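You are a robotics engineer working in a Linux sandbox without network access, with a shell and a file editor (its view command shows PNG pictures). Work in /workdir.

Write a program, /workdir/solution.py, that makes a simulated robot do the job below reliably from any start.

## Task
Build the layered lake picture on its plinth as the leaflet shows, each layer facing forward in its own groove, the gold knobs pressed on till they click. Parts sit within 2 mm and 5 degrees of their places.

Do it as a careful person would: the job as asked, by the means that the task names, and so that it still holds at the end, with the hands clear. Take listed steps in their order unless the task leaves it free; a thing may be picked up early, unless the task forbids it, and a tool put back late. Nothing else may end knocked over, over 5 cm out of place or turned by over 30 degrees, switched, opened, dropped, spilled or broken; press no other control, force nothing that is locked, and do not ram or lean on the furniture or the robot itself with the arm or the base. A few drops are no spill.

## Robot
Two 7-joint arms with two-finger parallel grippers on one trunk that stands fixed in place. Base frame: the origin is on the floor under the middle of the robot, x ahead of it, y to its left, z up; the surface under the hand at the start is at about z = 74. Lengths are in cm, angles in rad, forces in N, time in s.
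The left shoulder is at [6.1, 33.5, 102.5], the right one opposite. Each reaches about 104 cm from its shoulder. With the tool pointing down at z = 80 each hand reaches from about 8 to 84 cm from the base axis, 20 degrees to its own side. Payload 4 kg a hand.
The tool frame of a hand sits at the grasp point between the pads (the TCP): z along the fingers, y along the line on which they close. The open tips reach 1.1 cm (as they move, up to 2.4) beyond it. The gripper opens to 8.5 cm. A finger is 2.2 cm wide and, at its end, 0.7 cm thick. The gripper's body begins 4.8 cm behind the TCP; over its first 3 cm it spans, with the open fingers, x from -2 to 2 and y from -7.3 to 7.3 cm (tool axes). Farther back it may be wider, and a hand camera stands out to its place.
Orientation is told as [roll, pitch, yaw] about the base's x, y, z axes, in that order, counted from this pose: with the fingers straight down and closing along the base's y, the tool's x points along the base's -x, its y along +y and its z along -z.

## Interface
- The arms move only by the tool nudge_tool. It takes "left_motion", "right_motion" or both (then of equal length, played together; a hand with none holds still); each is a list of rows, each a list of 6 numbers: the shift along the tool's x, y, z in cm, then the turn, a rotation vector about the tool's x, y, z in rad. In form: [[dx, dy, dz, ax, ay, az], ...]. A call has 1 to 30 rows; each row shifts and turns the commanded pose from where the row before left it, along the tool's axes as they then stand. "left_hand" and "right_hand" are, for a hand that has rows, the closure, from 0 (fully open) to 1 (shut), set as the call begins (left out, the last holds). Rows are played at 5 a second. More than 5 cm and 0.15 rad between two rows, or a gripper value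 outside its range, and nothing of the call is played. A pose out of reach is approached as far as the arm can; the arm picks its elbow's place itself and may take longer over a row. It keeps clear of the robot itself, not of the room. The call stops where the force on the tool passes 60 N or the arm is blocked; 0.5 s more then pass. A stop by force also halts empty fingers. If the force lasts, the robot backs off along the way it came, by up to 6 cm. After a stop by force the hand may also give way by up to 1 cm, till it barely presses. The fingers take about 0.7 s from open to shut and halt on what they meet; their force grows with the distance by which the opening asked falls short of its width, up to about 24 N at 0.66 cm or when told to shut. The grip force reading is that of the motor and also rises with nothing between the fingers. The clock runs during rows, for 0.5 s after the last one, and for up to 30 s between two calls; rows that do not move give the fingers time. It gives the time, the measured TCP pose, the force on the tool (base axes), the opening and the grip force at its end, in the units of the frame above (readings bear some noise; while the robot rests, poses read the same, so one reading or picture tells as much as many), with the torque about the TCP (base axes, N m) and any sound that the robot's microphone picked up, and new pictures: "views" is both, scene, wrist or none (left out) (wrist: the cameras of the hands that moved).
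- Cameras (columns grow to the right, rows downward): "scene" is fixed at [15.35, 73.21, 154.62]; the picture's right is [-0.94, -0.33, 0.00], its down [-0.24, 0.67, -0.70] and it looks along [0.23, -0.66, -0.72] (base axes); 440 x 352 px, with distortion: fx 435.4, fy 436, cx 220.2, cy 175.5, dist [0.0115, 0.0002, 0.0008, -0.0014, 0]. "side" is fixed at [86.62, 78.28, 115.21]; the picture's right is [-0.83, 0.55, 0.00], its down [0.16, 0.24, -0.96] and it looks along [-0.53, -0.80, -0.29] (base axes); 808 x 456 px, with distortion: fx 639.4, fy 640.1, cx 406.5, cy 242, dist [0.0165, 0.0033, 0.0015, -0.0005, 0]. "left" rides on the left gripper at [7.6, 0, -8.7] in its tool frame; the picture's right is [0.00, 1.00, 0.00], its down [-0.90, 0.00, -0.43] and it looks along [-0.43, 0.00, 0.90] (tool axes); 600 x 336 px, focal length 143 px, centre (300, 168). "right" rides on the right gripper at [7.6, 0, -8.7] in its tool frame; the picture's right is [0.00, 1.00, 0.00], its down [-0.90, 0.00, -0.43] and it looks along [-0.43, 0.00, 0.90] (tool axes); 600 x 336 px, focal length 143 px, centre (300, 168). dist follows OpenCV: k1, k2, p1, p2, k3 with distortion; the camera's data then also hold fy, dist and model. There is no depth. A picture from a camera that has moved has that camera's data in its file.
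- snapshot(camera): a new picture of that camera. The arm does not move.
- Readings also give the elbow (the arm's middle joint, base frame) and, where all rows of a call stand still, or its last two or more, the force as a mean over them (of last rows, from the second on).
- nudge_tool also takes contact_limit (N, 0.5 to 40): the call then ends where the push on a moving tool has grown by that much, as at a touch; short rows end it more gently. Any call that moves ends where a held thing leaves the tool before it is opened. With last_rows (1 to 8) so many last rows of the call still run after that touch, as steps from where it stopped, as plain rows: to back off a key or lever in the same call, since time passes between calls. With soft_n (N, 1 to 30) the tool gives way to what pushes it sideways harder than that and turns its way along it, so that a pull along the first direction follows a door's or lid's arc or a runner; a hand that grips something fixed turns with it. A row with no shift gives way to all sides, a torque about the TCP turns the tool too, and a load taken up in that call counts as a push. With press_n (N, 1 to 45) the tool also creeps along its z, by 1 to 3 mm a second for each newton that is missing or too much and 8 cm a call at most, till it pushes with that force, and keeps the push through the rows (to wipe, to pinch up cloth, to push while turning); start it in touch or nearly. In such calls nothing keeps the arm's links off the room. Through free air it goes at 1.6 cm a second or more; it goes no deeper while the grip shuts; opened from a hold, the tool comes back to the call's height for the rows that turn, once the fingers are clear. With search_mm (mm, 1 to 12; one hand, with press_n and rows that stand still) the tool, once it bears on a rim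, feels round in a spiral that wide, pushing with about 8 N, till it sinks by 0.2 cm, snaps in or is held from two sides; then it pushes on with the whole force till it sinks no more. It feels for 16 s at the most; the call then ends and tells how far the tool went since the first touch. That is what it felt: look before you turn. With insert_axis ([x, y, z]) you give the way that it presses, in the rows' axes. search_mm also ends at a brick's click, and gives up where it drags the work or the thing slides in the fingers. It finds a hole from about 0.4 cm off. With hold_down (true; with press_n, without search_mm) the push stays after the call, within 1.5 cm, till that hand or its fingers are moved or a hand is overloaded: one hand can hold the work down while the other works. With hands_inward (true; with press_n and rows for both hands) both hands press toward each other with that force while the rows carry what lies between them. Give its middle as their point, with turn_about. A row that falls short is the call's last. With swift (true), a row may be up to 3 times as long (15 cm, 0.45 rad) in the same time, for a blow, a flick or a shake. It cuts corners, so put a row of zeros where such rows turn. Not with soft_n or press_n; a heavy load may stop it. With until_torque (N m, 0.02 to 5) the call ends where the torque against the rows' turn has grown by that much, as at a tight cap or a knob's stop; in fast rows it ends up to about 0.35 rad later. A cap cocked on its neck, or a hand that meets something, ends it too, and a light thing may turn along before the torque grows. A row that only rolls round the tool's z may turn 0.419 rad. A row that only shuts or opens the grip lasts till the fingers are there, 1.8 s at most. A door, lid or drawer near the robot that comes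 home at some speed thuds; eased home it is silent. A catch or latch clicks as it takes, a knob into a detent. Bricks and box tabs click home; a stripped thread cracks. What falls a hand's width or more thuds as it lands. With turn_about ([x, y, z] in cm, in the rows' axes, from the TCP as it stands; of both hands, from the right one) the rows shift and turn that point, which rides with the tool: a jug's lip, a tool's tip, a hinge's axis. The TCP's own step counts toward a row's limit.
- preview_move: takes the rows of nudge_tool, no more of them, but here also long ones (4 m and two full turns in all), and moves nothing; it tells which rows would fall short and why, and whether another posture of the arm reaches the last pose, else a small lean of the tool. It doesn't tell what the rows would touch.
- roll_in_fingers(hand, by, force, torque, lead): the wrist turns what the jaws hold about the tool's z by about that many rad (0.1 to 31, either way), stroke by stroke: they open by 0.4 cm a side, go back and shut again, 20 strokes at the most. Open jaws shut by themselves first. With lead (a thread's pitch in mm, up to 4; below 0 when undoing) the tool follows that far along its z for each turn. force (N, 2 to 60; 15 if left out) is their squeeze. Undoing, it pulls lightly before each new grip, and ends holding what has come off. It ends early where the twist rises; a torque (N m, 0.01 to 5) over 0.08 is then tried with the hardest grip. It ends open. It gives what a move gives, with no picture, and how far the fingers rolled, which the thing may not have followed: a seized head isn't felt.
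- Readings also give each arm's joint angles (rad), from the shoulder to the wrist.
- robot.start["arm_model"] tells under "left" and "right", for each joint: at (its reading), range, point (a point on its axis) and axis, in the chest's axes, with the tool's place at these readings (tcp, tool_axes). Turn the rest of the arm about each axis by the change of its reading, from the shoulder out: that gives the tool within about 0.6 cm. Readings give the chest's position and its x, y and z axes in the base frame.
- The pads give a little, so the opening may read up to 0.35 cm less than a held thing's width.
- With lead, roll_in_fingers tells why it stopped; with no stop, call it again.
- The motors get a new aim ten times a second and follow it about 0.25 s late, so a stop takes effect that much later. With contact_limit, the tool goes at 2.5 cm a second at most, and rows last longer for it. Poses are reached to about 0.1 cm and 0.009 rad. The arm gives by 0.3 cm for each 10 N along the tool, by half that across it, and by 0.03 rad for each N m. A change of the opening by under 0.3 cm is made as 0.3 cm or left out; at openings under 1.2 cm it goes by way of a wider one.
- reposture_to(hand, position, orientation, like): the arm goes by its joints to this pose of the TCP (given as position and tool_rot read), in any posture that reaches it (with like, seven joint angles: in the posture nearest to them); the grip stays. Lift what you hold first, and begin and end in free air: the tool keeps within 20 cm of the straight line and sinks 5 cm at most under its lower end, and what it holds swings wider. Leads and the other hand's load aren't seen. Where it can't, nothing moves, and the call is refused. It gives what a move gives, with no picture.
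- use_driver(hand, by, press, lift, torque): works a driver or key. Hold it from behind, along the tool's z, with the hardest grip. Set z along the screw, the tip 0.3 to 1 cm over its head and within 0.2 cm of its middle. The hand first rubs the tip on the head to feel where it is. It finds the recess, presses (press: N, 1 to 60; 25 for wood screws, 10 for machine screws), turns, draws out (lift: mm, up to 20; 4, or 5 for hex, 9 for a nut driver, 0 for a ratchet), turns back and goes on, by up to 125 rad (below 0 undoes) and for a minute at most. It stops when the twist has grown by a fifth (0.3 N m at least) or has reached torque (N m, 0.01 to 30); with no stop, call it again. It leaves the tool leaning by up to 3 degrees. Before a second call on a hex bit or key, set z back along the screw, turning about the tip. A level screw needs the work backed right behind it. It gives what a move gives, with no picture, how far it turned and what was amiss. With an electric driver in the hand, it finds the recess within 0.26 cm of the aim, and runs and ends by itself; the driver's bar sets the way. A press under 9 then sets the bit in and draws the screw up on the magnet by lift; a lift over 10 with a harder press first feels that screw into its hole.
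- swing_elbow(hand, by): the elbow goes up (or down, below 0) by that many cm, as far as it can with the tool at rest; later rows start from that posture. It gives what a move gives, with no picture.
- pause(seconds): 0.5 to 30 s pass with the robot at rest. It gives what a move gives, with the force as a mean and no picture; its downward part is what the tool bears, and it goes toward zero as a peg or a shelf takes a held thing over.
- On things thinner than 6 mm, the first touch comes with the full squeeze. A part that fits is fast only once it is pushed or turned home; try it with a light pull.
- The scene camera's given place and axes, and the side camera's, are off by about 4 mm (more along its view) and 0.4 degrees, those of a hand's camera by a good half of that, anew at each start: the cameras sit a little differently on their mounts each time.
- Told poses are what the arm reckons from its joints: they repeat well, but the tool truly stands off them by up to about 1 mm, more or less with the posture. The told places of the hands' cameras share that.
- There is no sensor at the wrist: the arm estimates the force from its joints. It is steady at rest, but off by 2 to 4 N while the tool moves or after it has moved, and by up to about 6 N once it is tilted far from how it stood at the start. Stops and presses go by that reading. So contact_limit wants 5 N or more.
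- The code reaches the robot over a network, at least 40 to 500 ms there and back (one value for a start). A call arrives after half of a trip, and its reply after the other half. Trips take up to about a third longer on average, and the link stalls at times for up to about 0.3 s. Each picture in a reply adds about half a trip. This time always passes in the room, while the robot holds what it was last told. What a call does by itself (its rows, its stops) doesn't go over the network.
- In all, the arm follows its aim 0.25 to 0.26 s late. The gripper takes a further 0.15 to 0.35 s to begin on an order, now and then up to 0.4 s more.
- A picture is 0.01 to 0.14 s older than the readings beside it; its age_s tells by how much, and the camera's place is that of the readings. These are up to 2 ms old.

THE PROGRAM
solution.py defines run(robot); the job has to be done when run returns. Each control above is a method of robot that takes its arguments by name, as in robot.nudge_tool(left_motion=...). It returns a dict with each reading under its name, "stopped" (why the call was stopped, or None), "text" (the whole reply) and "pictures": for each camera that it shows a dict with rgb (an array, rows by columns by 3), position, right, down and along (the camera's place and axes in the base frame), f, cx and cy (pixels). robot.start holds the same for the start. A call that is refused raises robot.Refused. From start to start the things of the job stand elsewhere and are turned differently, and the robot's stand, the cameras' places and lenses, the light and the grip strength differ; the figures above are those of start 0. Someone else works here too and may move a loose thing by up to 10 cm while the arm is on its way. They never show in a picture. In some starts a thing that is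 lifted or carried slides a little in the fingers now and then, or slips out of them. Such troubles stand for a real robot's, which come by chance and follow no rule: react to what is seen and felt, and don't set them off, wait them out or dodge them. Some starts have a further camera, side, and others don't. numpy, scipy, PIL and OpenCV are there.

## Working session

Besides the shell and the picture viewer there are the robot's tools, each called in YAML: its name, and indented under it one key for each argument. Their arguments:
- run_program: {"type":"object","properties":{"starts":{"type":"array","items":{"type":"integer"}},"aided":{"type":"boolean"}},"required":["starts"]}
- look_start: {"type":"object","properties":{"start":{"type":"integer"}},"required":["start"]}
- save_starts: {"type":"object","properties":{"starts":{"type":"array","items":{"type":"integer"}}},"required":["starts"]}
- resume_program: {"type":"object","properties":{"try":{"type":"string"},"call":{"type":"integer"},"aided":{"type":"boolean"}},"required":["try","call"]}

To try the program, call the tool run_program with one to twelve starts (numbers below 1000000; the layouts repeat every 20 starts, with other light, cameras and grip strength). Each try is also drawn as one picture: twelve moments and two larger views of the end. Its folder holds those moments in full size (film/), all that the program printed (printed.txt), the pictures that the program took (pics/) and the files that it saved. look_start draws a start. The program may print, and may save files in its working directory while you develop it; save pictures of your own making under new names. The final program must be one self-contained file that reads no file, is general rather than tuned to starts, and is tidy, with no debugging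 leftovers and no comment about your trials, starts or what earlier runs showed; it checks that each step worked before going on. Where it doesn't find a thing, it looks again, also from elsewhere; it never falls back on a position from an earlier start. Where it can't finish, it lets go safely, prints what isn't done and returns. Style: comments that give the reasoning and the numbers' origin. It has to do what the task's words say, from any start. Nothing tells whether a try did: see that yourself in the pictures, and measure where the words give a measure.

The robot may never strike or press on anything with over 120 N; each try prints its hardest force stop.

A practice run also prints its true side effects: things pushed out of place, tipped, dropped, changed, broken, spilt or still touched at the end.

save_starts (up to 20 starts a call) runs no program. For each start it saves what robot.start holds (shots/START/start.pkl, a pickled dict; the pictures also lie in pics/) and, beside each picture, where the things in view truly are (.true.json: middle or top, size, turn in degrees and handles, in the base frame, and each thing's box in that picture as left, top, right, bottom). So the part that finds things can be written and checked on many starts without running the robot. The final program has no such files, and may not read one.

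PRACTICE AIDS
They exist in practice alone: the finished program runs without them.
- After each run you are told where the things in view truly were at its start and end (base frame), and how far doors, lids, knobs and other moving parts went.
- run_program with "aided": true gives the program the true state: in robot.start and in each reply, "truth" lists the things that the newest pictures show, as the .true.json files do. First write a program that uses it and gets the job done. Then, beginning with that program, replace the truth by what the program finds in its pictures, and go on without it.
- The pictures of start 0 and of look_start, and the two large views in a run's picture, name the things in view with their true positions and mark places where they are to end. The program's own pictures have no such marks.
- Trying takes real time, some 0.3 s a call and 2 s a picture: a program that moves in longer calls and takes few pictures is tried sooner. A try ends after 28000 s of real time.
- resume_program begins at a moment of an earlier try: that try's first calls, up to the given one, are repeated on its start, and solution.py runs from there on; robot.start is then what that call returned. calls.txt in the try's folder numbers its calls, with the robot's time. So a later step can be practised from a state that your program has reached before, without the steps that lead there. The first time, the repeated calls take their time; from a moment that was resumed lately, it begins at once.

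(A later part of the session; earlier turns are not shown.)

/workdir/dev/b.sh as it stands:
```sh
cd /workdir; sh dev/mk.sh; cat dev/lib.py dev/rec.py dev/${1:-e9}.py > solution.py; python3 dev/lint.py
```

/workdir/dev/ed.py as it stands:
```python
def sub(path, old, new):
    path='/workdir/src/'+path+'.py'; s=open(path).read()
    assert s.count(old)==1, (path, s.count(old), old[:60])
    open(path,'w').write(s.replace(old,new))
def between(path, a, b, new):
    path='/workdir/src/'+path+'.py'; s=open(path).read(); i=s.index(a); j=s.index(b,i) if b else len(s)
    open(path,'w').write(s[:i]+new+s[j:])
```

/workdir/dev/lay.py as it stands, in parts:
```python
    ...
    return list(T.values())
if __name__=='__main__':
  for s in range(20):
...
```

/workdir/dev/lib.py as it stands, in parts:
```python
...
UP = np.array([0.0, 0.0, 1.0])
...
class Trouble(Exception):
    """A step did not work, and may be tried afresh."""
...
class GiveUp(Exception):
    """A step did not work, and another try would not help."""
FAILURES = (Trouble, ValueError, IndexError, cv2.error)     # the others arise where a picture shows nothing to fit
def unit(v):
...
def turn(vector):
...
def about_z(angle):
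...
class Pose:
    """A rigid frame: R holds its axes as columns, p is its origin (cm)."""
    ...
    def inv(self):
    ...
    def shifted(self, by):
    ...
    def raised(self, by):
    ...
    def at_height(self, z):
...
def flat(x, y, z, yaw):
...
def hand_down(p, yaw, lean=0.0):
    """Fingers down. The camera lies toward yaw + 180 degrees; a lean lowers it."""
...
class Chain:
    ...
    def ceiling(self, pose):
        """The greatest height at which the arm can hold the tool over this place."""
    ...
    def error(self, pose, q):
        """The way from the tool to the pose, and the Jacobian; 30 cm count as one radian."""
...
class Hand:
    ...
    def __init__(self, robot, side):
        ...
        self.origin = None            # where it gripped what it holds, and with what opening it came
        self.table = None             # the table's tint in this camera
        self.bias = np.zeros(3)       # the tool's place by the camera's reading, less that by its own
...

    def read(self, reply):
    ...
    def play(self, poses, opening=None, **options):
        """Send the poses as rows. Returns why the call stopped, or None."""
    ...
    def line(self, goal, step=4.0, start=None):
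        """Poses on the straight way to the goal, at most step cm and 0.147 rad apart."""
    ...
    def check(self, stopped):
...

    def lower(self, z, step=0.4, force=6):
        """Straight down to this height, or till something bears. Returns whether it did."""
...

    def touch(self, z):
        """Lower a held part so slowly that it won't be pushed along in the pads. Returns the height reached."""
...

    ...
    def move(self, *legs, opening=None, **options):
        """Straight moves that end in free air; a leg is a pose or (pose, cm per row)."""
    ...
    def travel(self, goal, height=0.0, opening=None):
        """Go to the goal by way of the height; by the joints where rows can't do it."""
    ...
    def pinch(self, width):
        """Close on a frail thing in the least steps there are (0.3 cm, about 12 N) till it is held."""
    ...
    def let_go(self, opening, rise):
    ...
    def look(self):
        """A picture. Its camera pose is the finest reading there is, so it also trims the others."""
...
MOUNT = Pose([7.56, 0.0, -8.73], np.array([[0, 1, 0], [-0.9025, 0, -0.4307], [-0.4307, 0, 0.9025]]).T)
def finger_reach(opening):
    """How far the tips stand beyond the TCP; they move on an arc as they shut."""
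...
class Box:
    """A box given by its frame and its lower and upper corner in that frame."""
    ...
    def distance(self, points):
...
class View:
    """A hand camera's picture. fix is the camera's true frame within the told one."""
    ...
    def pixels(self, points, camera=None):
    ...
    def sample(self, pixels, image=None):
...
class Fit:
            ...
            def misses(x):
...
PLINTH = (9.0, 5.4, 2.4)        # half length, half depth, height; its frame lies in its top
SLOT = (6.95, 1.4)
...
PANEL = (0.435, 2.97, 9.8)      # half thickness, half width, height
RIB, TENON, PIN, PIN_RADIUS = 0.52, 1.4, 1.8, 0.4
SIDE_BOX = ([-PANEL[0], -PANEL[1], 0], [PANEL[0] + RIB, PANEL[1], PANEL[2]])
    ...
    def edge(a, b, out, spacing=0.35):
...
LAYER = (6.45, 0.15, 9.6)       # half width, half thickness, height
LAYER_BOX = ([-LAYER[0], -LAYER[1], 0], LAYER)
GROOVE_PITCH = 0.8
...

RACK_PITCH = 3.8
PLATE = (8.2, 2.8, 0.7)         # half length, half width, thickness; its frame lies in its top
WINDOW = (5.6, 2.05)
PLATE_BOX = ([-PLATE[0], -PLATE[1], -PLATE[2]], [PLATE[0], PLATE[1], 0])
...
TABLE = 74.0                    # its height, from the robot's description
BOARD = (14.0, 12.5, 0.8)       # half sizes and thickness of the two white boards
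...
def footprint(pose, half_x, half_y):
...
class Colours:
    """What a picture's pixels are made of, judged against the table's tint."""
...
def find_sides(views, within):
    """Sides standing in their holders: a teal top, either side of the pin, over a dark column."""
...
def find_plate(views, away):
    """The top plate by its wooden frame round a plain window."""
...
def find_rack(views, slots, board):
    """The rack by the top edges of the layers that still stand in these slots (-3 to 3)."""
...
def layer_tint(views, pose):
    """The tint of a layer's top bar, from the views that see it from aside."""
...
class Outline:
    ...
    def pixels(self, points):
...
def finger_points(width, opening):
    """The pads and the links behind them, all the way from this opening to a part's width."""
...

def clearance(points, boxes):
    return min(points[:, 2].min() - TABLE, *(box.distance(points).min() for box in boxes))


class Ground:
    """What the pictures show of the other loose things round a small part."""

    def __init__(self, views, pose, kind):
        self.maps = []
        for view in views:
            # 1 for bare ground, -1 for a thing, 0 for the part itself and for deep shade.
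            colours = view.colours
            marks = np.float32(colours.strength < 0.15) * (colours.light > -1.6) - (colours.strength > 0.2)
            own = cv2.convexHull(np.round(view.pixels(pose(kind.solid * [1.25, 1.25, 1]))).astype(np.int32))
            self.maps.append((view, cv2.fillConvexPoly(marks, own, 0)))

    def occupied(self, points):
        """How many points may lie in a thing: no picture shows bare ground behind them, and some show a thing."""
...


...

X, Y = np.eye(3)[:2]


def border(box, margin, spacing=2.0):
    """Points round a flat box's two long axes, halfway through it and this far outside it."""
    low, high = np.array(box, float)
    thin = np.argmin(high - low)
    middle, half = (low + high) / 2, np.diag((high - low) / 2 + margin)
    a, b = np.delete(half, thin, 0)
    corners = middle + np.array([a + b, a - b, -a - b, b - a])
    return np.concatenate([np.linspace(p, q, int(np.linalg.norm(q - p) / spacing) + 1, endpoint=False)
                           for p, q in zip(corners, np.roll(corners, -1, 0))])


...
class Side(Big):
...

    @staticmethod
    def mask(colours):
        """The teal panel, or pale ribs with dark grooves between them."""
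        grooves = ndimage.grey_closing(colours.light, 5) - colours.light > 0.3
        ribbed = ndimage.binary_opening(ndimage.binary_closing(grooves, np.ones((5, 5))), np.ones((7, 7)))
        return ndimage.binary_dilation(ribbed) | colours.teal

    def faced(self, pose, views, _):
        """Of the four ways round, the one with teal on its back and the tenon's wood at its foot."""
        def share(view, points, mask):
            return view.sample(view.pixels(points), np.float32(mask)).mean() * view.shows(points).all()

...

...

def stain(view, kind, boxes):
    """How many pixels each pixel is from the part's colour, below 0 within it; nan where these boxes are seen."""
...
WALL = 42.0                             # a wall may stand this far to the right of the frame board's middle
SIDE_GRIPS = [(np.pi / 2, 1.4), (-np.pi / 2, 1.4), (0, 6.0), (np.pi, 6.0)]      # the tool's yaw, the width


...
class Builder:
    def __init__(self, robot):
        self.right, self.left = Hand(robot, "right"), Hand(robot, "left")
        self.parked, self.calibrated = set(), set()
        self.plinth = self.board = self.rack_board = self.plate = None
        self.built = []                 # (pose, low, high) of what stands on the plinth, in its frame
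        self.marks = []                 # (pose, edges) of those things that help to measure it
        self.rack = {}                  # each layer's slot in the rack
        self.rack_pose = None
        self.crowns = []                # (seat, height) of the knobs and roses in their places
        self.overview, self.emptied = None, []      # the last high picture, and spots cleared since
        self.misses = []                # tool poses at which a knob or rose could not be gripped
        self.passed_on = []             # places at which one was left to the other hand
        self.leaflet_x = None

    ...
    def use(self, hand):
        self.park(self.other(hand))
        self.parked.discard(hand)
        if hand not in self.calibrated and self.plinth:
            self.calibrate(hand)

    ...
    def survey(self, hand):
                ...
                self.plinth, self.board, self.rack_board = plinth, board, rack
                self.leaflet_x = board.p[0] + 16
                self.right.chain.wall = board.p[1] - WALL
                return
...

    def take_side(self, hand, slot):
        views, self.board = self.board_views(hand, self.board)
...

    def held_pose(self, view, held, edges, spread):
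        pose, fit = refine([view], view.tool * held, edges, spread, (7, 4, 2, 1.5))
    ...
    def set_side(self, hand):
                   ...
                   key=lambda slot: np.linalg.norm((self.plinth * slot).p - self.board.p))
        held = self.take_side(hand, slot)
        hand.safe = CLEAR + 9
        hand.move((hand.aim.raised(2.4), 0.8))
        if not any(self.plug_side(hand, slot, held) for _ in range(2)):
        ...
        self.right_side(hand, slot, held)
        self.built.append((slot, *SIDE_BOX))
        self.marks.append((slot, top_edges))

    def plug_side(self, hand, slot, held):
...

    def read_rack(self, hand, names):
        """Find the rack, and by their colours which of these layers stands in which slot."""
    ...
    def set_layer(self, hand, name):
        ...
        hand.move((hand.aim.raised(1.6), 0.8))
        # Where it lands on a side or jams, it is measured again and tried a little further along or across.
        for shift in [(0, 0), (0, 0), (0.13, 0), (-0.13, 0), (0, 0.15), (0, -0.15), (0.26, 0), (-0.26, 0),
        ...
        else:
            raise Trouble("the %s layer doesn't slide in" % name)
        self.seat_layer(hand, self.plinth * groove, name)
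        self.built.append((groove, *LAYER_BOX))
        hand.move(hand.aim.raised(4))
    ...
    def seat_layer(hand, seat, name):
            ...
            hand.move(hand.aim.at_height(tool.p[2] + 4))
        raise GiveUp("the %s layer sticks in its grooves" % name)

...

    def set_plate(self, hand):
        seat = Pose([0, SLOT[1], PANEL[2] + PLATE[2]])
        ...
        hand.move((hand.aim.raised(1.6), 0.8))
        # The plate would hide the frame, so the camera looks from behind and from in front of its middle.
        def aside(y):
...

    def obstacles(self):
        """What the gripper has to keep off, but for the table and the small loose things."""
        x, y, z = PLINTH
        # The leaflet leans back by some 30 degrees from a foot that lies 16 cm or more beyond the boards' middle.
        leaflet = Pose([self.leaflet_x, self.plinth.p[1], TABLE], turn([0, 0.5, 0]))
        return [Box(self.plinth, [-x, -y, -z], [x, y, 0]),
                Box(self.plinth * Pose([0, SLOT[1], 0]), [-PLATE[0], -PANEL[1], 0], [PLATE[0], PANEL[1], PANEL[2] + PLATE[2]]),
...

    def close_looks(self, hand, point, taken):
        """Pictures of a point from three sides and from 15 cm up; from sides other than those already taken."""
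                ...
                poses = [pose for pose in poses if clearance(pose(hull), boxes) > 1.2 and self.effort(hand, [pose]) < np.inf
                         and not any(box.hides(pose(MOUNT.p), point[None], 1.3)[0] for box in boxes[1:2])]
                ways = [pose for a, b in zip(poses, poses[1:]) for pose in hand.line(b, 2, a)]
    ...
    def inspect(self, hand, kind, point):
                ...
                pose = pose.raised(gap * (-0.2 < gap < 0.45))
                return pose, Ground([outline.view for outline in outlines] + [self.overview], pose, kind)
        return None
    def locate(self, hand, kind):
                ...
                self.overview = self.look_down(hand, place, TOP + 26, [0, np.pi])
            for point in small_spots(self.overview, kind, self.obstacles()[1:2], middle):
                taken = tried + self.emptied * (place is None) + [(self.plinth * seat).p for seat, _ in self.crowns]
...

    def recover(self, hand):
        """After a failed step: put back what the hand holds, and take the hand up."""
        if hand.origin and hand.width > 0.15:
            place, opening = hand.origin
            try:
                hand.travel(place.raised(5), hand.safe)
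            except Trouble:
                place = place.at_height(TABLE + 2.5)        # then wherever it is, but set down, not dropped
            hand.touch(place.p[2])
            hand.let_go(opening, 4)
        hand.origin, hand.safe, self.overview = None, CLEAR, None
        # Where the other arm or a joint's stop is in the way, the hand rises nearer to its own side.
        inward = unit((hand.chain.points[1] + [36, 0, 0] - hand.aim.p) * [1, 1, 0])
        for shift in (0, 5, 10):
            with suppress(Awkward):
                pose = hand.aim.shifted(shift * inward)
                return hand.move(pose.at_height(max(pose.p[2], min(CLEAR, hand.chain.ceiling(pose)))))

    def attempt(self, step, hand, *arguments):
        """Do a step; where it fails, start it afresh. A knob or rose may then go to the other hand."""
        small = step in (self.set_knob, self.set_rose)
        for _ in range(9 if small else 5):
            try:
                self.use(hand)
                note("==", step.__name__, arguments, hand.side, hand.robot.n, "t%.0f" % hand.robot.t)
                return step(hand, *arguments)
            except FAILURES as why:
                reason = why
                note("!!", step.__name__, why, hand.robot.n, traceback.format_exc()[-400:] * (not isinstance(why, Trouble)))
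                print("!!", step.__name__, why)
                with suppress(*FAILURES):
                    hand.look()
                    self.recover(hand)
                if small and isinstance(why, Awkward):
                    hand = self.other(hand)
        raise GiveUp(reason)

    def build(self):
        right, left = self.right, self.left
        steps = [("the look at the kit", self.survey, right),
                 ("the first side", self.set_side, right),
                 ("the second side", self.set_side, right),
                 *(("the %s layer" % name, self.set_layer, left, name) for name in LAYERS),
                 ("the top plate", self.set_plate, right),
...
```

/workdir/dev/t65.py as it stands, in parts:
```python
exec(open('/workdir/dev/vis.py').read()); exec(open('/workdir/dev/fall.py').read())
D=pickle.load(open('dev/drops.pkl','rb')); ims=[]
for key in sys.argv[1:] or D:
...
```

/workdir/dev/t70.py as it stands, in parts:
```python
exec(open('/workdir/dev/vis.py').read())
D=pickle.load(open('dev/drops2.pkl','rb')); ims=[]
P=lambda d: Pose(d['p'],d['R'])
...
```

View /workdir/v/a.png

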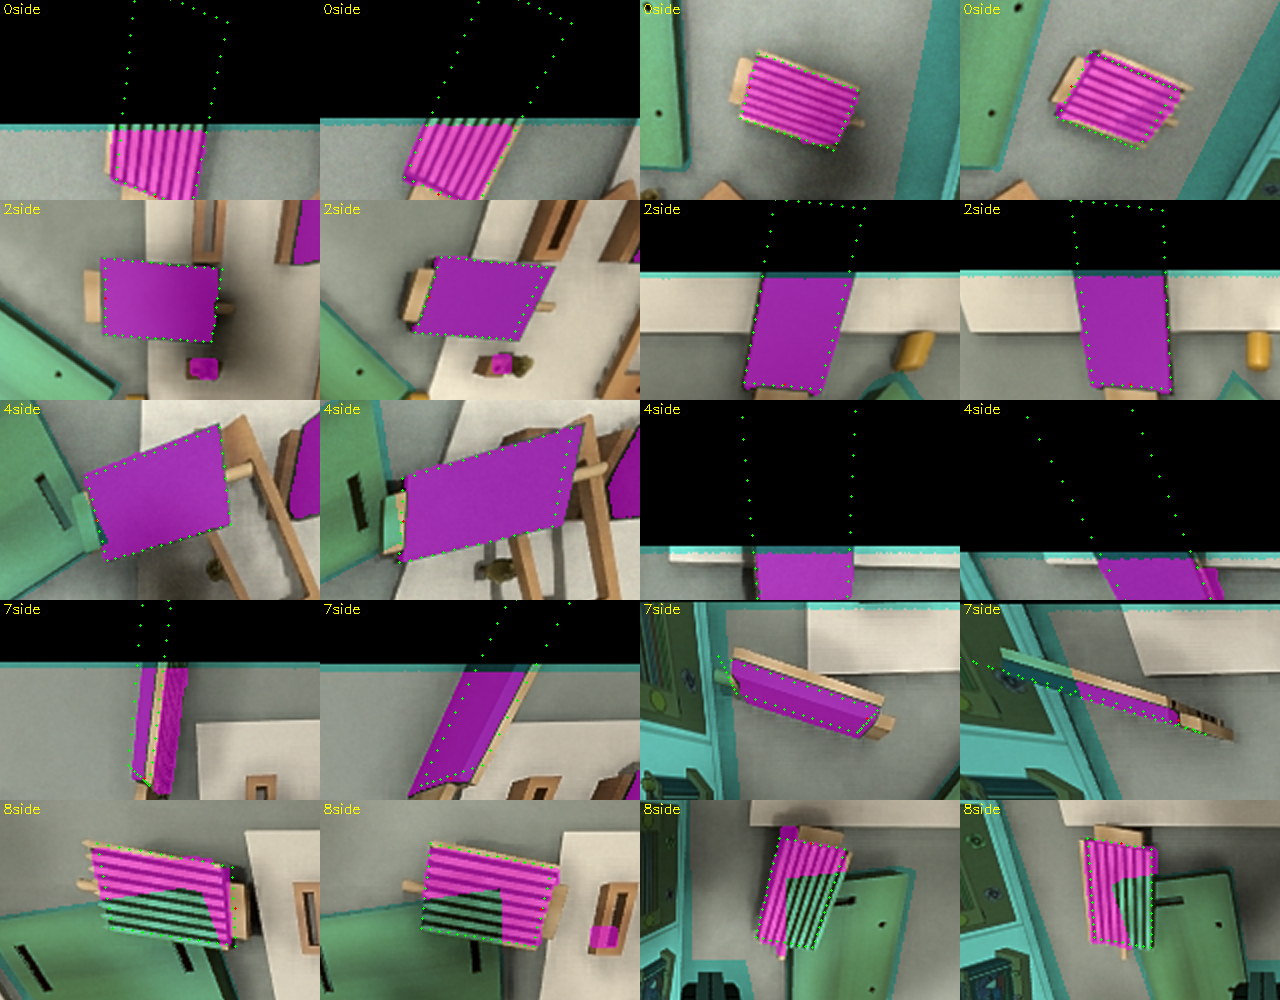

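```bash
cd /workdir; cat > /tmp/e.py <<'EOF'
exec(open('/workdir/dev/ed.py').read())
# ---- arm
sub('b_arm','''        self.table = None             # the table's tint''','''        self.held = Pose()            # the last thing that it gripped, in the tool's frame
        self.table = None             # the table's tint''')
between('b_arm','    def lower(self, z','    def touch(self','''    def advance(self, goal, step, force):
        """Straight to the goal, or till something bears. Returns whether it did."""
        stopped = self.play(self.line(goal, step), contact_limit=force)
        if stopped and "as much as was asked" not in stopped:
            self.check(stopped)
        return bool(stopped)

    def lower(self, z, step=0.4, force=6):
        return self.advance(self.aim.at_height(z), step, force)

''')
# ---- ground
between('f_small','class Ground:','    def occupied','''class Ground:
    """What the pictures show of the other loose things round a part, which lies within these points."""

    def __init__(self, views, points):
        self.maps = []
        for view in views:
            # 1 for bare ground, -1 for a thing, 0 for the part itself and for deep shade.
            colours = view.colours
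            marks = np.float32(colours.strength < 0.15) * (colours.light > -1.6) - (colours.strength > 0.2)
            own = cv2.convexHull(np.round(view.pixels(points)).astype(np.int32))
            self.maps.append((view, cv2.fillConvexPoly(marks, own, 0)))

''')
sub('f_small','''def clearance(points, boxes):''','''def hand_boxes(tool, width):
    """The same as boxes, and the fingers, for a hand that holds something this wide."""
    return [Box(tool, [-1.1, -width / 2 - 1.4, -1.3], [1.1, width / 2 + 1.4, finger_reach(width)]),
            Box(tool, [-2, -4.5, -4.8], [2, 4.5, -1.3]), Box(tool, [-2, -7.3, -8.5], [2, 7.3, -4.8]),
            Box(tool, [-5.6, -4.5, -17], [9.7, 4.5, -8.5]), Box(tool, [-7, -7, -38], [7, 7, -17])]


def clearance(points, boxes):''')
sub('o_small','return pose, Ground([outline.view for outline in outlines] + [self.overview], pose, kind)',
 'return pose, Ground([outline.view for outline in outlines] + [self.overview], pose(kind.solid * [1.25, 1.25, 1]))')
between('o_small','    def obstacles(self):','    def close_looks','''    def obstacles(self):
        """What the gripper has to keep off once the frame is built; the frame comes first."""
        return [Box(self.plinth * Pose([0, SLOT[1], 0]), [-PLATE[0], -PANEL[1], 0], [PLATE[0], PANEL[1], PANEL[2] + PLATE[2]]),
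                *self.furniture(), *(Box(self.plinth * seat, [-1, -1, 0], [1, 1, height]) for seat, height in self.crowns)]

''')
sub('o_small','for box in boxes[1:2])]','for box in boxes[:1])]')
sub('o_small','self.obstacles()[1:2]','self.obstacles()[:1]')
between('o_small','    def recover(self, hand):','    def build(self):','''    def recover(self, hand):
        """After a failed step: put back what the hand holds, and take the hand up."""
        if hand.origin and hand.width > 0.15:
            place, opening = hand.origin
            try:
                self.park(self.other(hand))
                hand.travel(place.raised(5), hand.safe)
            except Trouble:
                place = place.at_height(TABLE + 2.5)        # then wherever it is, but set down, not dropped
            hand.touch(place.p[2])
            hand.let_go(opening, 4)
        hand.origin, hand.safe, self.overview = None, CLEAR, None
        # Where the other arm or a joint's stop is in the way, the hand rises nearer to its own side.
        inward = unit((hand.chain.points[1] + [36, 0, 0] - hand.aim.p) * [1, 1, 0])
        for shift in (0, 5, 10):
            with suppress(Awkward):
                pose = hand.aim.shifted(shift * inward)
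                return hand.move(pose.at_height(max(pose.p[2], min(CLEAR, hand.chain.ceiling(pose)))))

    def attempt(self, step, hand, *arguments):
        """Do a step; where it fails, start it afresh. A knob or rose may then go to the other hand."""
        self.last, self.astray, self.active = None, False, hand
        for tries in range(9):
            try:
                note("==", step.__name__, [getattr(a, "name", a) for a in arguments], hand.side, hand.robot.n, "t%.0f" % hand.robot.t)
                if not self.astray:
                    self.use(hand)
                return step(hand, *arguments)
            except FAILURES as why:
                reason = why
                note("!!", step.__name__, why, hand.robot.n, traceback.format_exc()[-400:] * (not isinstance(why, Trouble)))
                print("!!", step.__name__, why)
                # A big part that has fallen, or has failed twice from its place in the kit, is sought anew.
                if self.last and isinstance(why, Lost):
                    self.last = self.active.pose * self.active.held
                self.astray = bool(self.last and (tries or isinstance(why, Lost)))
                with suppress(*FAILURES):
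                    self.active.look()
                    self.recover(self.active)
                if step in (self.set_knob, self.set_rose) and isinstance(why, Awkward):
                    hand = self.other(hand)
        raise GiveUp(reason)

''')
sub('o_small','''*(("the %s layer" % name, self.set_layer, left, name) for name in LAYERS),''','''*(("the " + layer.name, self.set_layer, left, layer) for layer in LAYERS),''')
# ---- builder
sub('m_builder','''SIDE_GRIPS = [(np.pi / 2, 1.4), (-np.pi / 2, 1.4), (0, 6.0), (np.pi, 6.0)]      # the tool's yaw, the width
''','')
between('m_builder','        self.parked, self.calibrated = set()','        self.crowns = []','''        self.parked, self.calibrated = set(), set()
        self.active = self.right        # the hand at work
        self.plinth = self.board = self.rack_board = self.rack_pose = None
        self.built = []                 # (pose, low, high) of what stands on the plinth, in its frame
        self.marks = []                 # (pose, edges) of those things that help to measure it
        self.spare = []                 # the box of the side that still stands on its board
        self.rack = {}                  # the slot of each layer that isn't built in yet
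        self.rack_sure = False          # whether the rack was last found where it was expected
        self.last = None                # where the step's side, layer or plate was last known to be
        self.astray = False             # whether it has to be sought
''')
sub('m_builder','''        self.parked.discard(hand)
        if hand not in''','''        self.parked.discard(hand)
        self.active = hand
        if hand not in''')
sub('m_builder','''                self.leaflet_x = board.p[0] + 16
''','''                self.rack_pose = rack * flat(0, 0, 0, np.pi / 2)
                self.leaflet_x = board.p[0] + 16
''')
between('m_builder','    def take_side(self','    def held_pose','''    def take_side(self, hand, kind, slots):
        self.last = self.board
        views, self.board = self.board_views(hand, self.board)
        sides = find_sides(views, footprint(self.board, *BOARD[:2]))
        if not sides:
            raise Trouble("no side stands on the board")
        side, *others = sorted(sides, key=lambda side: np.linalg.norm(side.p - self.plinth.p))
        self.spare = [Box(other, *SIDE_BOX) for other in others]
        grip, width = self.easiest(hand, kind.usual, lambda way: [side * way[0], self.plinth * slots[0] * way[0]],
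                                   np.array([0, 0, 15, 15]))
        end_on = self.easiest(hand, [way[0] for way in kind.usual[:2]], lambda look: [side * look, side * grip])
        for _ in range(3):
            hand.travel((side * end_on).raised(6), CLEAR, min(width + 2, 7.4))
            view = hand.look()
            side, fit = refine([view], side, side_edges, [0.4, 0.4, 0.05, 0.003, 0.003, 0.08])
            note("side seen", view.index, fit.x[:3], np.degrees(fit.x[3:]), fit.count, fit.sought)
            if fit.share < 0.5:
                break
            if fit.share > 0.75:
                return self.take(hand, side, grip, width)
        raise Trouble("the side isn't where it was")

    def take(self, hand, part, grip, width, frail=False):
        """Come down on a part and grip it. Returns its pose in the tool's frame."""
        goal = part * grip
        hand.travel(goal.raised(np.clip(hand.aim.p[2] - goal.p[2], 3.5, 6)), hand.aim.p[2])
        return self.close_on(hand, part, grip, width, frail=frail)

    @staticmethod
    def close_on(hand, part, grip, width, slack=0.0, frail=False):
        """Go straight on to a part and grip it; the tips may meet the ground up to slack before they are there."""
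        start, goal, opening = hand.aim, part * grip, hand.width
        if hand.advance(goal, 0.5, 8):
            if np.linalg.norm(hand.pose.p - goal.p) > slack:
                hand.move(start)
                raise Trouble("the fingers met something on their way")
            hand.play([hand.aim * Pose([0, 0, finger_reach(opening) - finger_reach(width) - 0.1])])
        got = hand.pinch(width) if frail else hand.grip(0)
        note("  gripped %.2f %.0f N" % (got, hand.reply[hand.side + "_gripper_force"]), goal.inv(hand.pose.p))
        if abs(got - width) > 0.08 + 0.08 * width:
            hand.grip(opening)
            hand.move(start)
            raise Trouble("the fingers closed to %.2f cm, not %.2f" % (got, width))
        hand.origin = goal, opening
        # The pads turn and centre the part; only its place along them stays as it was seen.
        held = hand.look().tool.inv * part
        hand.held = Pose(np.array([1, 0, 1]) * held.p + [0, grip.inv.p[1], 0], grip.inv.R)
        return hand.held

    def fetch(self, hand, kind, seats, from_kit):
        """Take a big part in a grip that will do at one of its seats. Returns the hand that has it, and how."""
        return self.rescue(kind, seats) if self.astray else (hand, from_kit(hand, kind, seats))

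''')
sub('m_builder','''        held = self.take_side(hand, slot)
        hand.safe = CLEAR + 9
''','''        hand, held = self.fetch(hand, Side(), [slot], self.take_side)
        hand.safe = max(hand.safe, CLEAR + 9)
''')
sub('m_builder','''        self.built.append((slot, *SIDE_BOX))
''','''        self.built.append((slot, *SIDE_BOX))
        self.spare = []
''')
between('m_builder','    def read_rack(self','        # Where it lands on a side','''    def read_rack(self, hand):
        """Find the rack, and by their colours which layer stands in which slot."""
        views, self.rack_board = self.board_views(hand, self.rack_board)
        slots = list(self.rack.values()) or range(-3, 4)
        pose, fit = find_rack(views, slots, self.rack_board)
        if fit < 0.3:
            raise Trouble("the layers aren't to be seen in their rack")
        self.rack_pose = pose
        if not self.rack:
            tints = [layer_tint(views, pose * Pose([0, RACK_PITCH * k, 0])) for k in slots]
            costs = np.array([[layer.unlike(seen) for seen in tints] for layer in LAYERS])
            _, chosen = linear_sum_assignment(costs)
            note("rack", pose.p, np.degrees(pose.yaw), fit, chosen, costs[np.arange(7), chosen])
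            self.rack = {layer: slots[k] for layer, k in zip(LAYERS, chosen)}

    def stand(self, layer):
        return self.rack_pose * Pose([0, RACK_PITCH * self.rack[layer], 0])

    def take_layer(self, hand, kind, grooves):
        if self.rack:
            self.last = self.stand(kind)
        if not self.rack_sure:
            self.read_rack(hand)
        self.last = layer = self.stand(kind)
        self.rack_sure = False
        grip, width = self.easiest(hand, kind.usual, lambda way: [layer * way[0], self.plinth * grooves[0] * way[0]])
        for looks in range(3):
            over = camera_over(layer.p, layer.p[2] + LAYER[2] + 15.5, (layer * grip).yaw - np.pi)
            hand.travel(over * Pose([0.3, 0, 0]), hand.aim.p[2] if looks else CLEAR, 1.7)
            view = hand.look()
            layer, fit = refine([view], layer, layer_edges, [0.6, 0.4, 0.3, 0.003, 0.002, 0.04], (7, 7, 3, 1.5))
            layer = flat(*layer.p[:2], TABLE + BOARD[2], layer.yaw)
            note(kind.name, view.index, fit.x[:3], np.degrees(fit.x[3:]), fit.error[:2], fit.count, fit.sought)
            if fit.share < 0.5:
                break
            if fit.share > 0.8 and fit.error[0] < 0.06:
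                self.rack_pose, self.rack_sure = layer * self.stand(kind).inv * self.rack_pose, True
                return self.take(hand, layer, grip, width)
        raise Trouble("the %s isn't where it was" % kind.name)

    def set_layer(self, hand, kind):
        groove = Pose([0, SLOT[1] + GROOVE_PITCH * (3 - LAYERS.index(kind)), 0])
        hand, held = self.fetch(hand, kind, [groove], self.take_layer)
        hand.safe = max(hand.safe, CLEAR + 8.5)
        hand.move((hand.aim.raised(1.6), 0.8))
''')
sub('m_builder','''raise Trouble("the %s layer doesn't slide in" % name)
        self.seat_layer(hand, self.plinth * groove, name)
''','''raise Trouble("the %s doesn't slide in" % kind.name)
        self.seat_layer(hand, self.plinth * groove, kind.name)
        del self.rack[kind]
''')
sub('m_builder','"the %s layer sticks in its grooves"','"the %s sticks in its grooves"')
between('m_builder','    def set_plate(self','        # The plate would hide the frame','''    def take_plate(self, hand, kind, seats):
        self.last = self.board
        view = self.look_down(hand, self.board.p, TOP + 24)
        plate, fit = find_plate([view], footprint(self.plinth, 10, 6.4))
        if fit < 0.45:
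            raise Trouble("the top plate isn't to be seen")
        plate = plate.at_height(TABLE + 2.3)
        ways = [(grip, seat) for grip, _ in kind.usual[:2] for seat in seats]
        grip, _ = self.easiest(hand, ways, lambda way: [plate * way[0], self.plinth * way[1] * way[0]])
        hand.travel(plate * grip * Pose([-MOUNT.p[0] + 1, 0, -10]), CLEAR, 6.9)
        view = hand.look()
        plate, fit = refine([view], plate, plate_edges, [0.5, 0.5, 0.3, 0, 0, 0.05])
        note("plate", view.index, plate.p, fit.x[:3], np.degrees(fit.x[3:]), fit.count, fit.sought)
        if fit.share < 0.6:
            raise Trouble("the top plate isn't where it was")
        return self.take(hand, plate, grip, 2 * PLATE[1])

    def set_plate(self, hand):
        seats = [flat(0, SLOT[1], PANEL[2] + PLATE[2], yaw) for yaw in (0, np.pi)]      # it fits either way round
        hand, held = self.fetch(hand, Plate(), seats, self.take_plate)
        seat = self.easiest(hand, seats, lambda seat: [self.plinth * seat * held.inv])
        hand.safe = max(hand.safe, CLEAR + 1)
        hand.move((hand.aim.raised(1.6), 0.8))

''')
between('g_fallen','''    @staticmethod
    def others(_):''','def stain(','''    @staticmethod
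    def others(_):
        """By its faces, at an end or at a long bar."""
        (x, y, t), slants = PLATE, (0, -0.5, 0.5, -0.9, 0.9)
        rims = [(np.array([s * x, 0, -t / 2]), -s * X) for s in (-1, 1)]
        rims += [(np.array([k * 6.6, s * y, -t / 2]), -s * Y) for s in (-1, 1) for k in (-1, 1)]
        return [grip for point, inward in rims for grip in grips_at(point, inward, UP, t, 2.2, slants)]


''')
EOF
python3 /tmp/e.py; cat > src/n_rescue.py <<'EOF'

    # ---- big parts that have fallen

    def furniture(self):
        """What the gripper has to keep off at all times, the table aside."""
        x, y, z = PLINTH
        # The leaflet leans back by some 30 degrees from a foot that lies 16 cm or more beyond the boards' middle.
        leaflet = Pose([self.leaflet_x, self.plinth.p[1], TABLE], turn([0, 0.5, 0]))
        return [Box(leaflet, [0, -32, 0], [30, 32, 32]),
                Box(self.plinth, [-x, -y, -z], [x, y, 0]),
                Box(self.rack_pose, np.multiply(RAILS, [-1, -1, 0]), RAILS),
                *(Box(board, np.negative(BOARD), [*BOARD[:2], 0]) for board in (self.board, self.rack_board)),
                Box(Pose([0, self.right.chain.wall, 0]), [0, -50, 0], [150, 0, 200]),
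                *(Box(Pose(hand.chain.points[1]), [-9, -9, -40], [9, 9, 10]) for hand in (self.left, self.right))]

    def standing(self, kind, part):
        """The big parts but this one. A layer on which it lies has been pushed over as far as its slot allows."""
        boxes = [Box(self.plinth * pose, low, high) for pose, low, high in self.built] + self.spare
        boxes += [Box(self.plinth * pose, [-0.4, -0.4, 0], [0.4, 0.4, PANEL[2] + PIN]) for pose, *_ in self.built[:2]]
        if not self.rack and len(self.built) < 3:
            return boxes + [Box(self.rack_pose, [-8, -13, 0], [8, 13, LAYER[2]])]
        for stand in (self.stand(layer) for layer in self.rack if layer is not kind):
            rim = stand.inv(part(border(kind.box, 0, 0.5)))
            across = np.sign(rim[:, 1].mean())
            touched = Box(Pose(), *LAYER_BOX).distance(rim).min() < 0.2
            boxes.append(Box(stand * Pose(R=turn([0.1 * across * touched, 0, 0])), *LAYER_BOX))
        return boxes

    def seek(self, kind):
        """Find a big part that lies anyhow. Returns its pose, the pictures and their stains."""
        leaflet, plinth, rails = self.furniture()[:3]
        # What may have the part's colour is left out, and so is the floor before the table's edge.
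        alike = [leaflet, Box(Pose([self.board.p[0] - 21, 0, TABLE]), [-200, -200, -1], [0, 200, 0.5])]
        alike += [Box(self.plinth * pose, low, high) for pose, low, high in self.built[:2]]
        if not isinstance(kind, Layer):
            alike += self.standing(kind, self.last) + [plinth, rails] * isinstance(kind, Plate)
        last = self.last(kind.middle)
        for place in [last] + sorted((self.board.p, self.plinth.p, self.rack_board.p), key=lambda p: np.linalg.norm(p - last)):
            for height, radius in ((22, 20), (17, 5)):
                hand, views = self.left if place[1] > 0 else self.right, []
                self.use(hand)
                for yaw, shift in ((0, -11), (0, 11), (np.pi / 2, 11), (np.pi / 2, -11)):
                    with suppress(Awkward):
                        views.append(self.look_down(hand, place + about_z(yaw) @ [0, shift, 0], TOP + height, [yaw, yaw + np.pi]))
                stains = [stain(view, kind, alike) for view in views]
                pose, cost = find_fallen(views, stains, kind, place, radius)
                note("  sought", kind.name, len(views), pose(kind.middle), "tilt %.0f cost %.2f" % (tilt_of(pose), cost))
                place = pose(kind.middle)
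                if cost > 0.3 or len(views) < 2:
                    break
            else:
                self.last, fit = refine(views, kind.faced(pose, views, self.last), kind.edges, [0.3] * 3 + [0.06] * 3, (3, 2, 1.5))
                note("  found", views[-1].index, self.last(kind.middle), "tilt %.0f yaw %.0f" % (tilt_of(self.last), np.degrees(self.last.yaw)), fit.count, fit.sought)
                return self.last, views, stains
        raise Trouble("the %s isn't to be seen" % kind.name)

    def fits(self, hand, grip, seats):
        return any(self.effort(hand, [self.plinth * seat * grip]) < np.inf for seat in seats)

    def handover(self, giver, kind, grip, width, seats):
        """How the other hand can take a part over: (the part's pose, its grip, the width), or None.

        The hands meet high before the robot in a V, each coming from its own side.
        """
        taker, best = self.other(giver), (np.inf, None)
        toward = np.sign(taker.chain.points[1][1]) * Y
        for other, other_width in kind.usual:
            a, b = grip.R[:, 2], other.R[:, 2]
            if abs(a @ b) > 0.6 or not self.fits(taker, other, seats):
                continue
            R = np.c_[toward, -UP, np.cross(UP, toward)] @ np.array([unit(a - b), unit(a + b), unit(np.cross(a, b))])
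            for yaw in (0, 0.4, -0.4):
                part = Pose([46, 0, TOP + 22], about_z(yaw) @ R) * Pose(-kind.middle)
                room = clearance((part * other)(gripper_points(other_width)), hand_boxes(part * grip, width))
                cost = (self.effort(giver, [part * grip]) + self.effort(taker, [part * other, part * other * Pose([0, 0, -8])])
                        + 20 * max(3 - room, 0) + 20 * abs(yaw) + 15 * (other_width > 5))
                if room > 0.8 and cost < best[0]:
                    best = cost, (part, other, other_width)
        return best[1]

    def plan_rescue(self, kind, part, views, stains, boxes, seats):
        """The hand, the grip and its width with which to pick a part up, and the handover if one is needed."""
        def hole(points):
            facing = [abs(unit(part.inv(view.camera.p) - points[0])[1]) for view in views]
            return all((views[k].sample(views[k].pixels(part(points))[None], stains[k]) > 0.5).all()
                       for k in np.argsort(facing)[-2:])

        ground, options = Ground(views, part(border(kind.box, 0.5))), []
        for slant, grip, width in [(None, *way) for way in kind.usual] + kind.others(hole):
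            tool = part * grip
            if tool.R[2, 2] > -0.25 or not self_clear(tool):
                continue
            fingers, body = tool(gripper_points(width)[len(BODY):] - [0, 0, SLACK]), tool(BODY)
            if clearance(body, boxes) < 0.5 or clearance(fingers, self.furniture()) <= 0:
                continue
            # The standing parts are light and give way, so the fingers may graze one if there is no better way.
            crowd = sum(np.maximum(margin - box.distance(points), 0).sum()
                        for box in boxes for points, margin in ((fingers, 0.35), (body, 1.2)))
            cost = 10 * crowd + 0.3 * ground.occupied(fingers) + 15 * (1 + tool.R[2, 2]) + (0 if slant is None else 15 + 4 * slant)
            cost += 30 * sum(np.linalg.norm(miss.p - tool.p) < 1.2 and miss.R[:, 2] @ tool.R[:, 2] > 0.9 for miss in self.misses)
            options.append((cost, slant is None, grip, width))
        best = (np.inf, None)
        for cost, usual, grip, width in sorted(options, key=lambda option: option[0]):
            for hand in (self.left, self.right) if cost < best[0] else ():
                poses = [part * grip * Pose([0, 0, -8]), part * grip, (part * grip).at_height(CLEAR + 8)]
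                total = cost + 0.1 * self.effort(hand, poses)
                direct = usual and self.fits(hand, grip, seats)
                handover = None if direct or total >= best[0] else self.handover(hand, kind, grip, width, seats)
                if (direct or handover) and total < best[0]:
                    best = total, (hand, grip, width, handover)
        if best[1] is None:
            raise Trouble("the %s can't be gripped as it lies" % kind.name)
        note("  plan cost %.1f" % best[0], best[1][0].side, best[1][1].p, best[1][1].R[:, 2], best[1][2], "tilt %.0f" % (180 - tilt_of(part * best[1][1])), bool(best[1][3]))
        return best[1]

    def take_up(self, hand, kind, part, grip, width, boxes):
        """Measure a big part from nearby, and grip it along the tool's axis. Returns its pose in the tool's frame."""
        back, views = part * grip * Pose([0, 0, -8]), []
        for y in (5, -5, 0):
            way = [back * Pose([0, share * y, 0]) for share in (0.3, 0.6, 1)]
            if not y or (self.effort(hand, way[-1:]) < np.inf and all(clearance(pose(gripper_points(width)), boxes) > 1 for pose in way)):
                if views:
                    hand.move(way[-1])
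                else:
                    hand.travel(way[-1], CLEAR + 8, opening_for(width))
                views.append(hand.look())
        part, fit = refine(views, part, kind.edges, [0.3] * 3 + [0.04] * 3, (8, 4, 2, 1.5), lambda view: boxes)
        note("  near", len(views), views[-1].index, fit.x[:3], np.degrees(fit.x[3:]), fit.error[:3], fit.count, fit.sought)
        if fit.share < 0.4:
            raise Trouble("the %s isn't where it was" % kind.name)
        hand.move(part * grip * Pose([0, 0, -5]))
        return self.close_on(hand, part, grip, width, SLACK + 0.2)

    def rescue(self, kind, seats):
        """Pick a big part up from wherever it lies. Returns the hand that has it in a usual grip, and how."""
        part, views, stains = self.seek(kind)
        boxes = self.furniture() + self.standing(kind, part)
        hand, grip, width, handover = self.plan_rescue(kind, part, views, stains, boxes, seats)
        taker = self.other(hand)
        if handover and taker not in self.calibrated:
            self.use(taker)
        self.use(hand)
        self.misses.append(part * grip)
        held = self.take_up(hand, kind, part, grip, width, boxes)
        hand.safe = CLEAR + 12
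        hand.move((hand.aim.raised(3), 0.6))
        if not handover:
            return hand, held
        hand.travel(handover[0] * held.inv, hand.safe)
        self.parked.discard(taker)
        held = self.take_up(taker, kind, *handover, hand_boxes(hand.aim, width))
        # Should the part not go in, it is laid down before the plinth.
        taker.origin = hand_down([self.plinth.p[0] - 13, self.plinth.p[1], TABLE + 2.5], 0), taker.origin[1]
        taker.safe, self.active = hand.safe, taker
        hand.let_go(opening_for(width), 0)
        hand.move((hand.aim * Pose([0, 0, -8]), 2))
        self.park(hand)
        return taker, held
EOF
cat > /tmp/e.py <<'EOF'
exec(open('/workdir/dev/ed.py').read())
sub('d_models','RACK_PITCH = 3.8\n','RACK_PITCH = 3.8\nRAILS = (5.1, 12.3, 1.2)        # half length, half of their row, height\n')
sub('g_fallen','''X, Y = np.eye(3)[:2]
''','''X, Y = np.eye(3)[:2]
SLACK = 0.5                     # by so much the ground may stop the fingertips short of a grip


def opening_for(width):
    return 1.1 + 1.1 * width


def gripper_points(width):
    """The body, then the whole length of the fingers, opened for a part of this width."""
    fingers = finger_points(width, opening_for(width))
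    return np.r_[BODY, fingers, fingers - [0, 0, 1.8]]
''')
EOF
python3 /tmp/e.py; sh dev/b.sh e9; cat dev/res.py; ls runs | tail -30 | tr '\n' ' '
```

```text
never used: ['TRUTH', 'os', 'run', 'truth']

def restore(robot, run):
    """dev: the builder's state after the top plate of an earlier try"""
    L = pickle.load(open('/workdir/runs/%s/log.pkl' % run, 'rb'))
    b = Builder(robot); T = {}
    for e in L:
        h = getattr(b, e['side']); h.fix = Pose(e['fp'], e['fR'])
        if h.table is None: h.table = table_tint(View(e['pic'], Pose(), e['w']))
        for t in e['truth'] or []: T[t['name']] = t
    P = lambda n, z: flat(*T[n]['centre'][:2], z, np.radians(T[n]['yaw']))
    b.plinth, b.board, b.rack_board = P('picture plinth', 76.4), P('picture frame board', 74.8) * flat(0,0,0,np.pi/2), P('picture layer board', 74.8) * flat(0,0,0,np.pi/2)
    b.leaflet_x = b.board.p[0] + 16; b.calibrated = {b.left, b.right}; b.parked = {b.left}
    for s in (-1, 1): b.built.append((flat(s * SLOT[0], SLOT[1], 0, np.pi * (s > 0)), *SIDE_BOX))
    for k in range(7): b.built.append((Pose([0, SLOT[1] + GROOVE_PITCH * (3 - k), 0]), *LAYER_BOX))
    seat = Pose([0, SLOT[1], PANEL[2] + PLATE[2]]); b.built.append((seat, *PLATE_BOX)); b.marks = [(seat, fitted_plate_edges)]
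    b.right.closure = 1 - b.right.width / 8.5
    b.track_plinth(b.right.look())
    return b
021_start205 021_start207 021_start208 021_start209 021_start211 021_start212 021_start214 021_start216 022_start0 022_start1 022_start10 022_start13 022_start15 022_start18 022_start2 022_start30 022_start4 022_start6 022_start7 022_start8 023_start10 024_start10 025_start0 025_start1 025_start13 025_start15 025_start2 025_start4 025_start7 025_start8 
```

```bash
cd /workdir; cat > dev/t71.py <<'EOF'
exec(open('/workdir/dev/vis.py').read())
def note(*a): print(*a)
D=pickle.load(open('dev/drops.pkl','rb')); D.update(pickle.load(open('dev/drops2.pkl','rb')))
P=lambda d: Pose(d['p'],d['R'])
def setup(key):
    name,E,table,S=D[key]; views=[]; num=''.join(c for c in key if c.isdigit())
    if S is None or 'board' not in S: S=D[num][3]
    for e in E:
        v=View(e['pic'],Pose(e['fp'],e['fR']),e['w']); v.colours=Colours(v.rgb,table); v.index=0; views.append(v)
    b=builder(num,0); b.plinth,b.board,b.rack_board=P(S['plinth']),P(S['board']),P(S['rack_board']); b.leaflet_x=b.board.p[0]+16; b.right.chain.wall=b.board.p[1]-WALL
    if 'rack' in S:
        kind=[l for l in LAYERS if l.name.startswith(name)][0]; b.rack_pose=P(S['rack_pose']); b.rack={l:S['rack'][l.name.split()[0]] for l in LAYERS[LAYERS.index(kind):]}
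        b.last=b.stand(kind); seats=[Pose([0,SLOT[1],0])]
    else:
        kind=Side() if name=='side' else Plate(); b.rack_pose=b.rack_board*flat(0,0,0,np.pi/2); b.last=P(S['last']); b.built=[]
        seats=[flat(SLOT[0],SLOT[1],0,np.pi)] if name=='side' else [flat(0,SLOT[1],10.5,y) for y in (0,np.pi)]
        if name=='side':
            t=[t for e in E for t in e['truth'] if 'side' in t['name'] and t['tilt']<5]
            b.spare=[Box(flat(*t[0]['centre'][:2],76.4,np.radians(t[0]['yaw'])),[-1,-3,0],[1,3,9.8])] if t else []
    it=[0]
    def look_down(hand,p,z,yaws):
        it[0]+=1; return views[(it[0]-1)%len(views)]
    b.look_down=look_down; b.use=lambda h: None
    return b,kind,seats
if __name__=='__main__':
  for key in sys.argv[1:] or [k for k in D if k.isdigit() or 'side' in k or 'plate' in k]:
    b,kind,seats=setup(key); print('==',key,kind.name)
    try:
        part,views,stains=b.seek(kind); t0=time.time()
        boxes=b.furniture()+b.standing(kind,part)
        if b.rack: print('   in rack frame',b.rack_pose.inv(part.p),b.rack_pose.inv(part([0,0,9.6])),sorted(RACK_PITCH*k for l,k in b.rack.items() if l is not kind))
        b.plan_rescue(kind,part,views,stains,boxes,seats); print('   %.1f s'%(time.time()-t0))
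    except Trouble as why: print('   !!',why)
EOF
python3 dev/t71.py 2>&1 | grep -v "sought" | cut -c1-150
```

```text
== 0 boat layer
  found 0 [40.88 23.95 78.28] tilt 41 yaw -92 359 366
   in rack frame [ 3.55  5.94 -0.14] [ 3.5  -0.36  7.11] [-7.6, 0.0]
  plan cost 19.0 left [5.96 2.19 5.27] [ 0.   -0.9  -0.43] 0.97 tilt 23 True
   0.9 s
== 1 lake layer
  found 0 [44.65 23.56 80.04] tilt 9 yaw -92 275 338
   in rack frame [ 4.86 -8.8   0.5 ] [ 4.88 -7.32  9.98] [-7.6, 0.0, 7.6]
  plan cost 23.3 right [ 6.77  0.   11.96] [-0.54  0.   -0.84] 0.3 tilt 34 True
   1.1 s
== 2 lake layer
  found 0 [32.53 22.54 79.54] tilt 0 yaw -89 207 333
   in rack frame [ 5.14 -9.98 -0.06] [ 5.13 -9.89  9.54] [-7.6, 0.0, 7.6]
  plan cost 19.0 left [ 1.04 -0.    9.66] [-0.43  0.   -0.9 ] 0.3 tilt 26 False
   0.5 s
== 4 pines layer
  found 0 [47.61 18.84 79.33] tilt 18 yaw -91 323 386
   in rack frame [ 4.51 10.21 -0.03] [4.67 7.24 9.09] [-11.399999999999999, -7.6, 0.0, 7.6]
  plan cost 24.7 right [ 6.77  0.   11.96] [-0.54  0.   -0.84] 0.3 tilt 38 True
   0.5 s
== 6 boat layer
  found 0 [54.36 18.73 78.13] tilt 44 yaw -91 363 365
   in rack frame [ 7.44  6.36 -0.1 ] [ 7.62 -0.36  6.77] [-7.6, 0.0]
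   !! the boat layer can't be gripped as it lies
== 7 pines layer
  found 0 [52.68 12.3  80.31] tilt 22 yaw -90 332 364
   in rack frame [ 1.31 10.5   1.05] [1.41 6.95 9.97] [-11.399999999999999, -7.6, 0.0, 7.6]
  plan cost 24.7 left [-6.77  0.   11.96] [ 0.54  0.   -0.84] 0.3 tilt 38 True
   0.8 s
== 8 boat layer
  found 0 [50.44 23.96 78.31] tilt 59 yaw -88 372 395
   in rack frame [-0.01  7.8   1.01] [ 0.02 -0.39  6.02] [-7.6, 0.0]
  plan cost 17.2 left [-5.96  2.19  5.27] [ 0.   -0.9  -0.43] 0.97 tilt 6 True
   1.0 s
== 10 reeds layer
  found 0 [42.47 14.64 75.79] tilt 94 yaw -92 359 386
   in rack frame [4.87 0.07 1.36] [4.74 9.64 0.61] [-7.6]
  plan cost 18.8 left [ 5.96 -1.95  4.  ] [0. 1. 0.] 0.97 tilt 7 True
   0.6 s
== 13 boat layer
  found 0 [42.62 33.46 78.49] tilt 58 yaw -90 361 380
   in rack frame [0.05 7.75 1.16] [ 0.01 -0.41  6.22] [-7.6, 0.0]
  plan cost 17.1 left [-5.96  2.19  5.27] [ 0.   -0.9  -0.43] 0.97 tilt 6 True
   1.1 s
== 15 reeds layer
  found 0 [43.09 31.34 75.68] tilt 96 yaw -94 348 373
   in rack frame [ 0.07 -0.03  1.42] [0.05 9.51 0.34] [-7.6]
   !! the reeds layer can't be gripped as it lies
== 30 mountain layer
  found 0 [36.71 14.35 79.25] tilt 18 yaw -93 289 345
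   in rack frame [ 5.23 -2.44 -0.12] [5.35 0.49 9.02] [-11.399999999999999, -7.6, 0.0, 7.6, 11.399999999999999]
  plan cost 24.1 right [ 6.77  0.   11.96] [-0.54  0.   -0.84] 0.3 tilt 37 True
   0.4 s
== 0plate top plate
  found 0 [ 35.87 -14.99  75.09] tilt 2 yaw -139 413 424
  plan cost 16.4 left [0.   0.   1.16] [ 0.  0. -1.] 5.6 tilt 2 False
   0.0 s
== 0side side
  found 0 [47.85 -0.01 74.59] tilt 92 yaw 65 129 214
   !! the side can't be gripped as it lies
== 1plate top plate
  found 0 [ 55.34 -20.61  77.3 ] tilt 67 yaw 20 371 424
  plan cost 16.9 left [-6.6   3.   -0.35] [ 0. -1.  0.] 0.7 tilt 23 True
   0.4 s
== 2plate top plate
  found 0 [ 44.93 -30.04  75.67] tilt 7 yaw -178 311 333
  plan cost 0.4 right [0.   0.   1.16] [ 0.  0. -1.] 5.6 tilt 7 False
   0.1 s
== 2side side
  found 0 [ 45.72 -12.12  75.64] tilt 97 yaw 39 187 241
  plan cost 15.5 right [-0.81  0.    1.5 ] [1. 0. 0.] 6.0 tilt 10 True
   0.2 s
== 4plate top plate
  found 0 [ 39.86 -27.1   80.82] tilt 46 yaw 31 383 424
  plan cost 26.5 left [ 8.63  1.44 -0.35] [-0.88 -0.48  0.  ] 0.7 tilt 51 True
   0.3 s
== 4side side
  found 0 [ 44.76 -17.93  77.58] tilt 82 yaw -113 162 208
  plan cost 15.5 right [-0.81  0.    3.5 ] [1. 0. 0.] 6.0 tilt 10 True
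   0.3 s
== 7plate top plate
  found 0 [ 44.42 -46.37  75.88] tilt 1 yaw -179 422 424
  plan cost 0.1 right [0.   0.   1.16] [ 0.  0. -1.] 5.6 tilt 1 False
   0.5 s
== 7side side
  found 0 [ 58.57 -23.12  78.95] tilt 84 yaw 77 92 233
  plan cost 15.3 right [0.26 2.86 3.5 ] [ 0. -1.  0.] 1.4 tilt 6 True
   0.9 s
== 8plate top plate
  found 0 [ 48.92 -36.3   75.9 ] tilt 0 yaw 1 424 424
  plan cost 0.2 right [0.   0.   1.16] [ 0.  0. -1.] 5.6 tilt 0 False
   0.5 s
== 8side side
  found 0 [58.03 -9.77 76.88] tilt 94 yaw 41 133 304
  plan cost 15.5 right [1.33 0.   1.5 ] [-1.  0.  0.] 6.0 tilt 6 True
   0.3 s
== 13plate top plate
  found 0 [ 40.45 -25.94  75.95] tilt 1 yaw 5 409 424
  plan cost 0.3 right [0.   0.   1.16] [ 0.  0. -1.] 5.6 tilt 1 False
   0.2 s
== 15plate top plate
  found 0 [ 38.   -11.2   80.98] tilt 47 yaw 164 404 424
  plan cost 27.2 right [-8.63  1.44 -0.35] [ 0.88 -0.48  0.  ] 0.7 tilt 54 True
   1.5 s
```

```bash
cd /workdir; cat > dev/t72.py <<'EOF'
__name__='x'
exec(open('/workdir/dev/t71.py').read())
ims=[]
for key in ('15','10','6'):
    b,kind,seats=setup(key)
    for k in range(4):
        v=b.look_down(0,0,0,0)
        if k in (0,2): ims.append(crop(v,v.pixels(b.rack_pose([1,2,0])),80,70,3,pts=[(v.pixels(b.rack_pose(border(([-5.1,-12.3,1.2],RAILS),0,1))),(0,255,0))]))
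grid(ims,3)
EOF
python3 dev/t72.py
```

```text
(no output)
```

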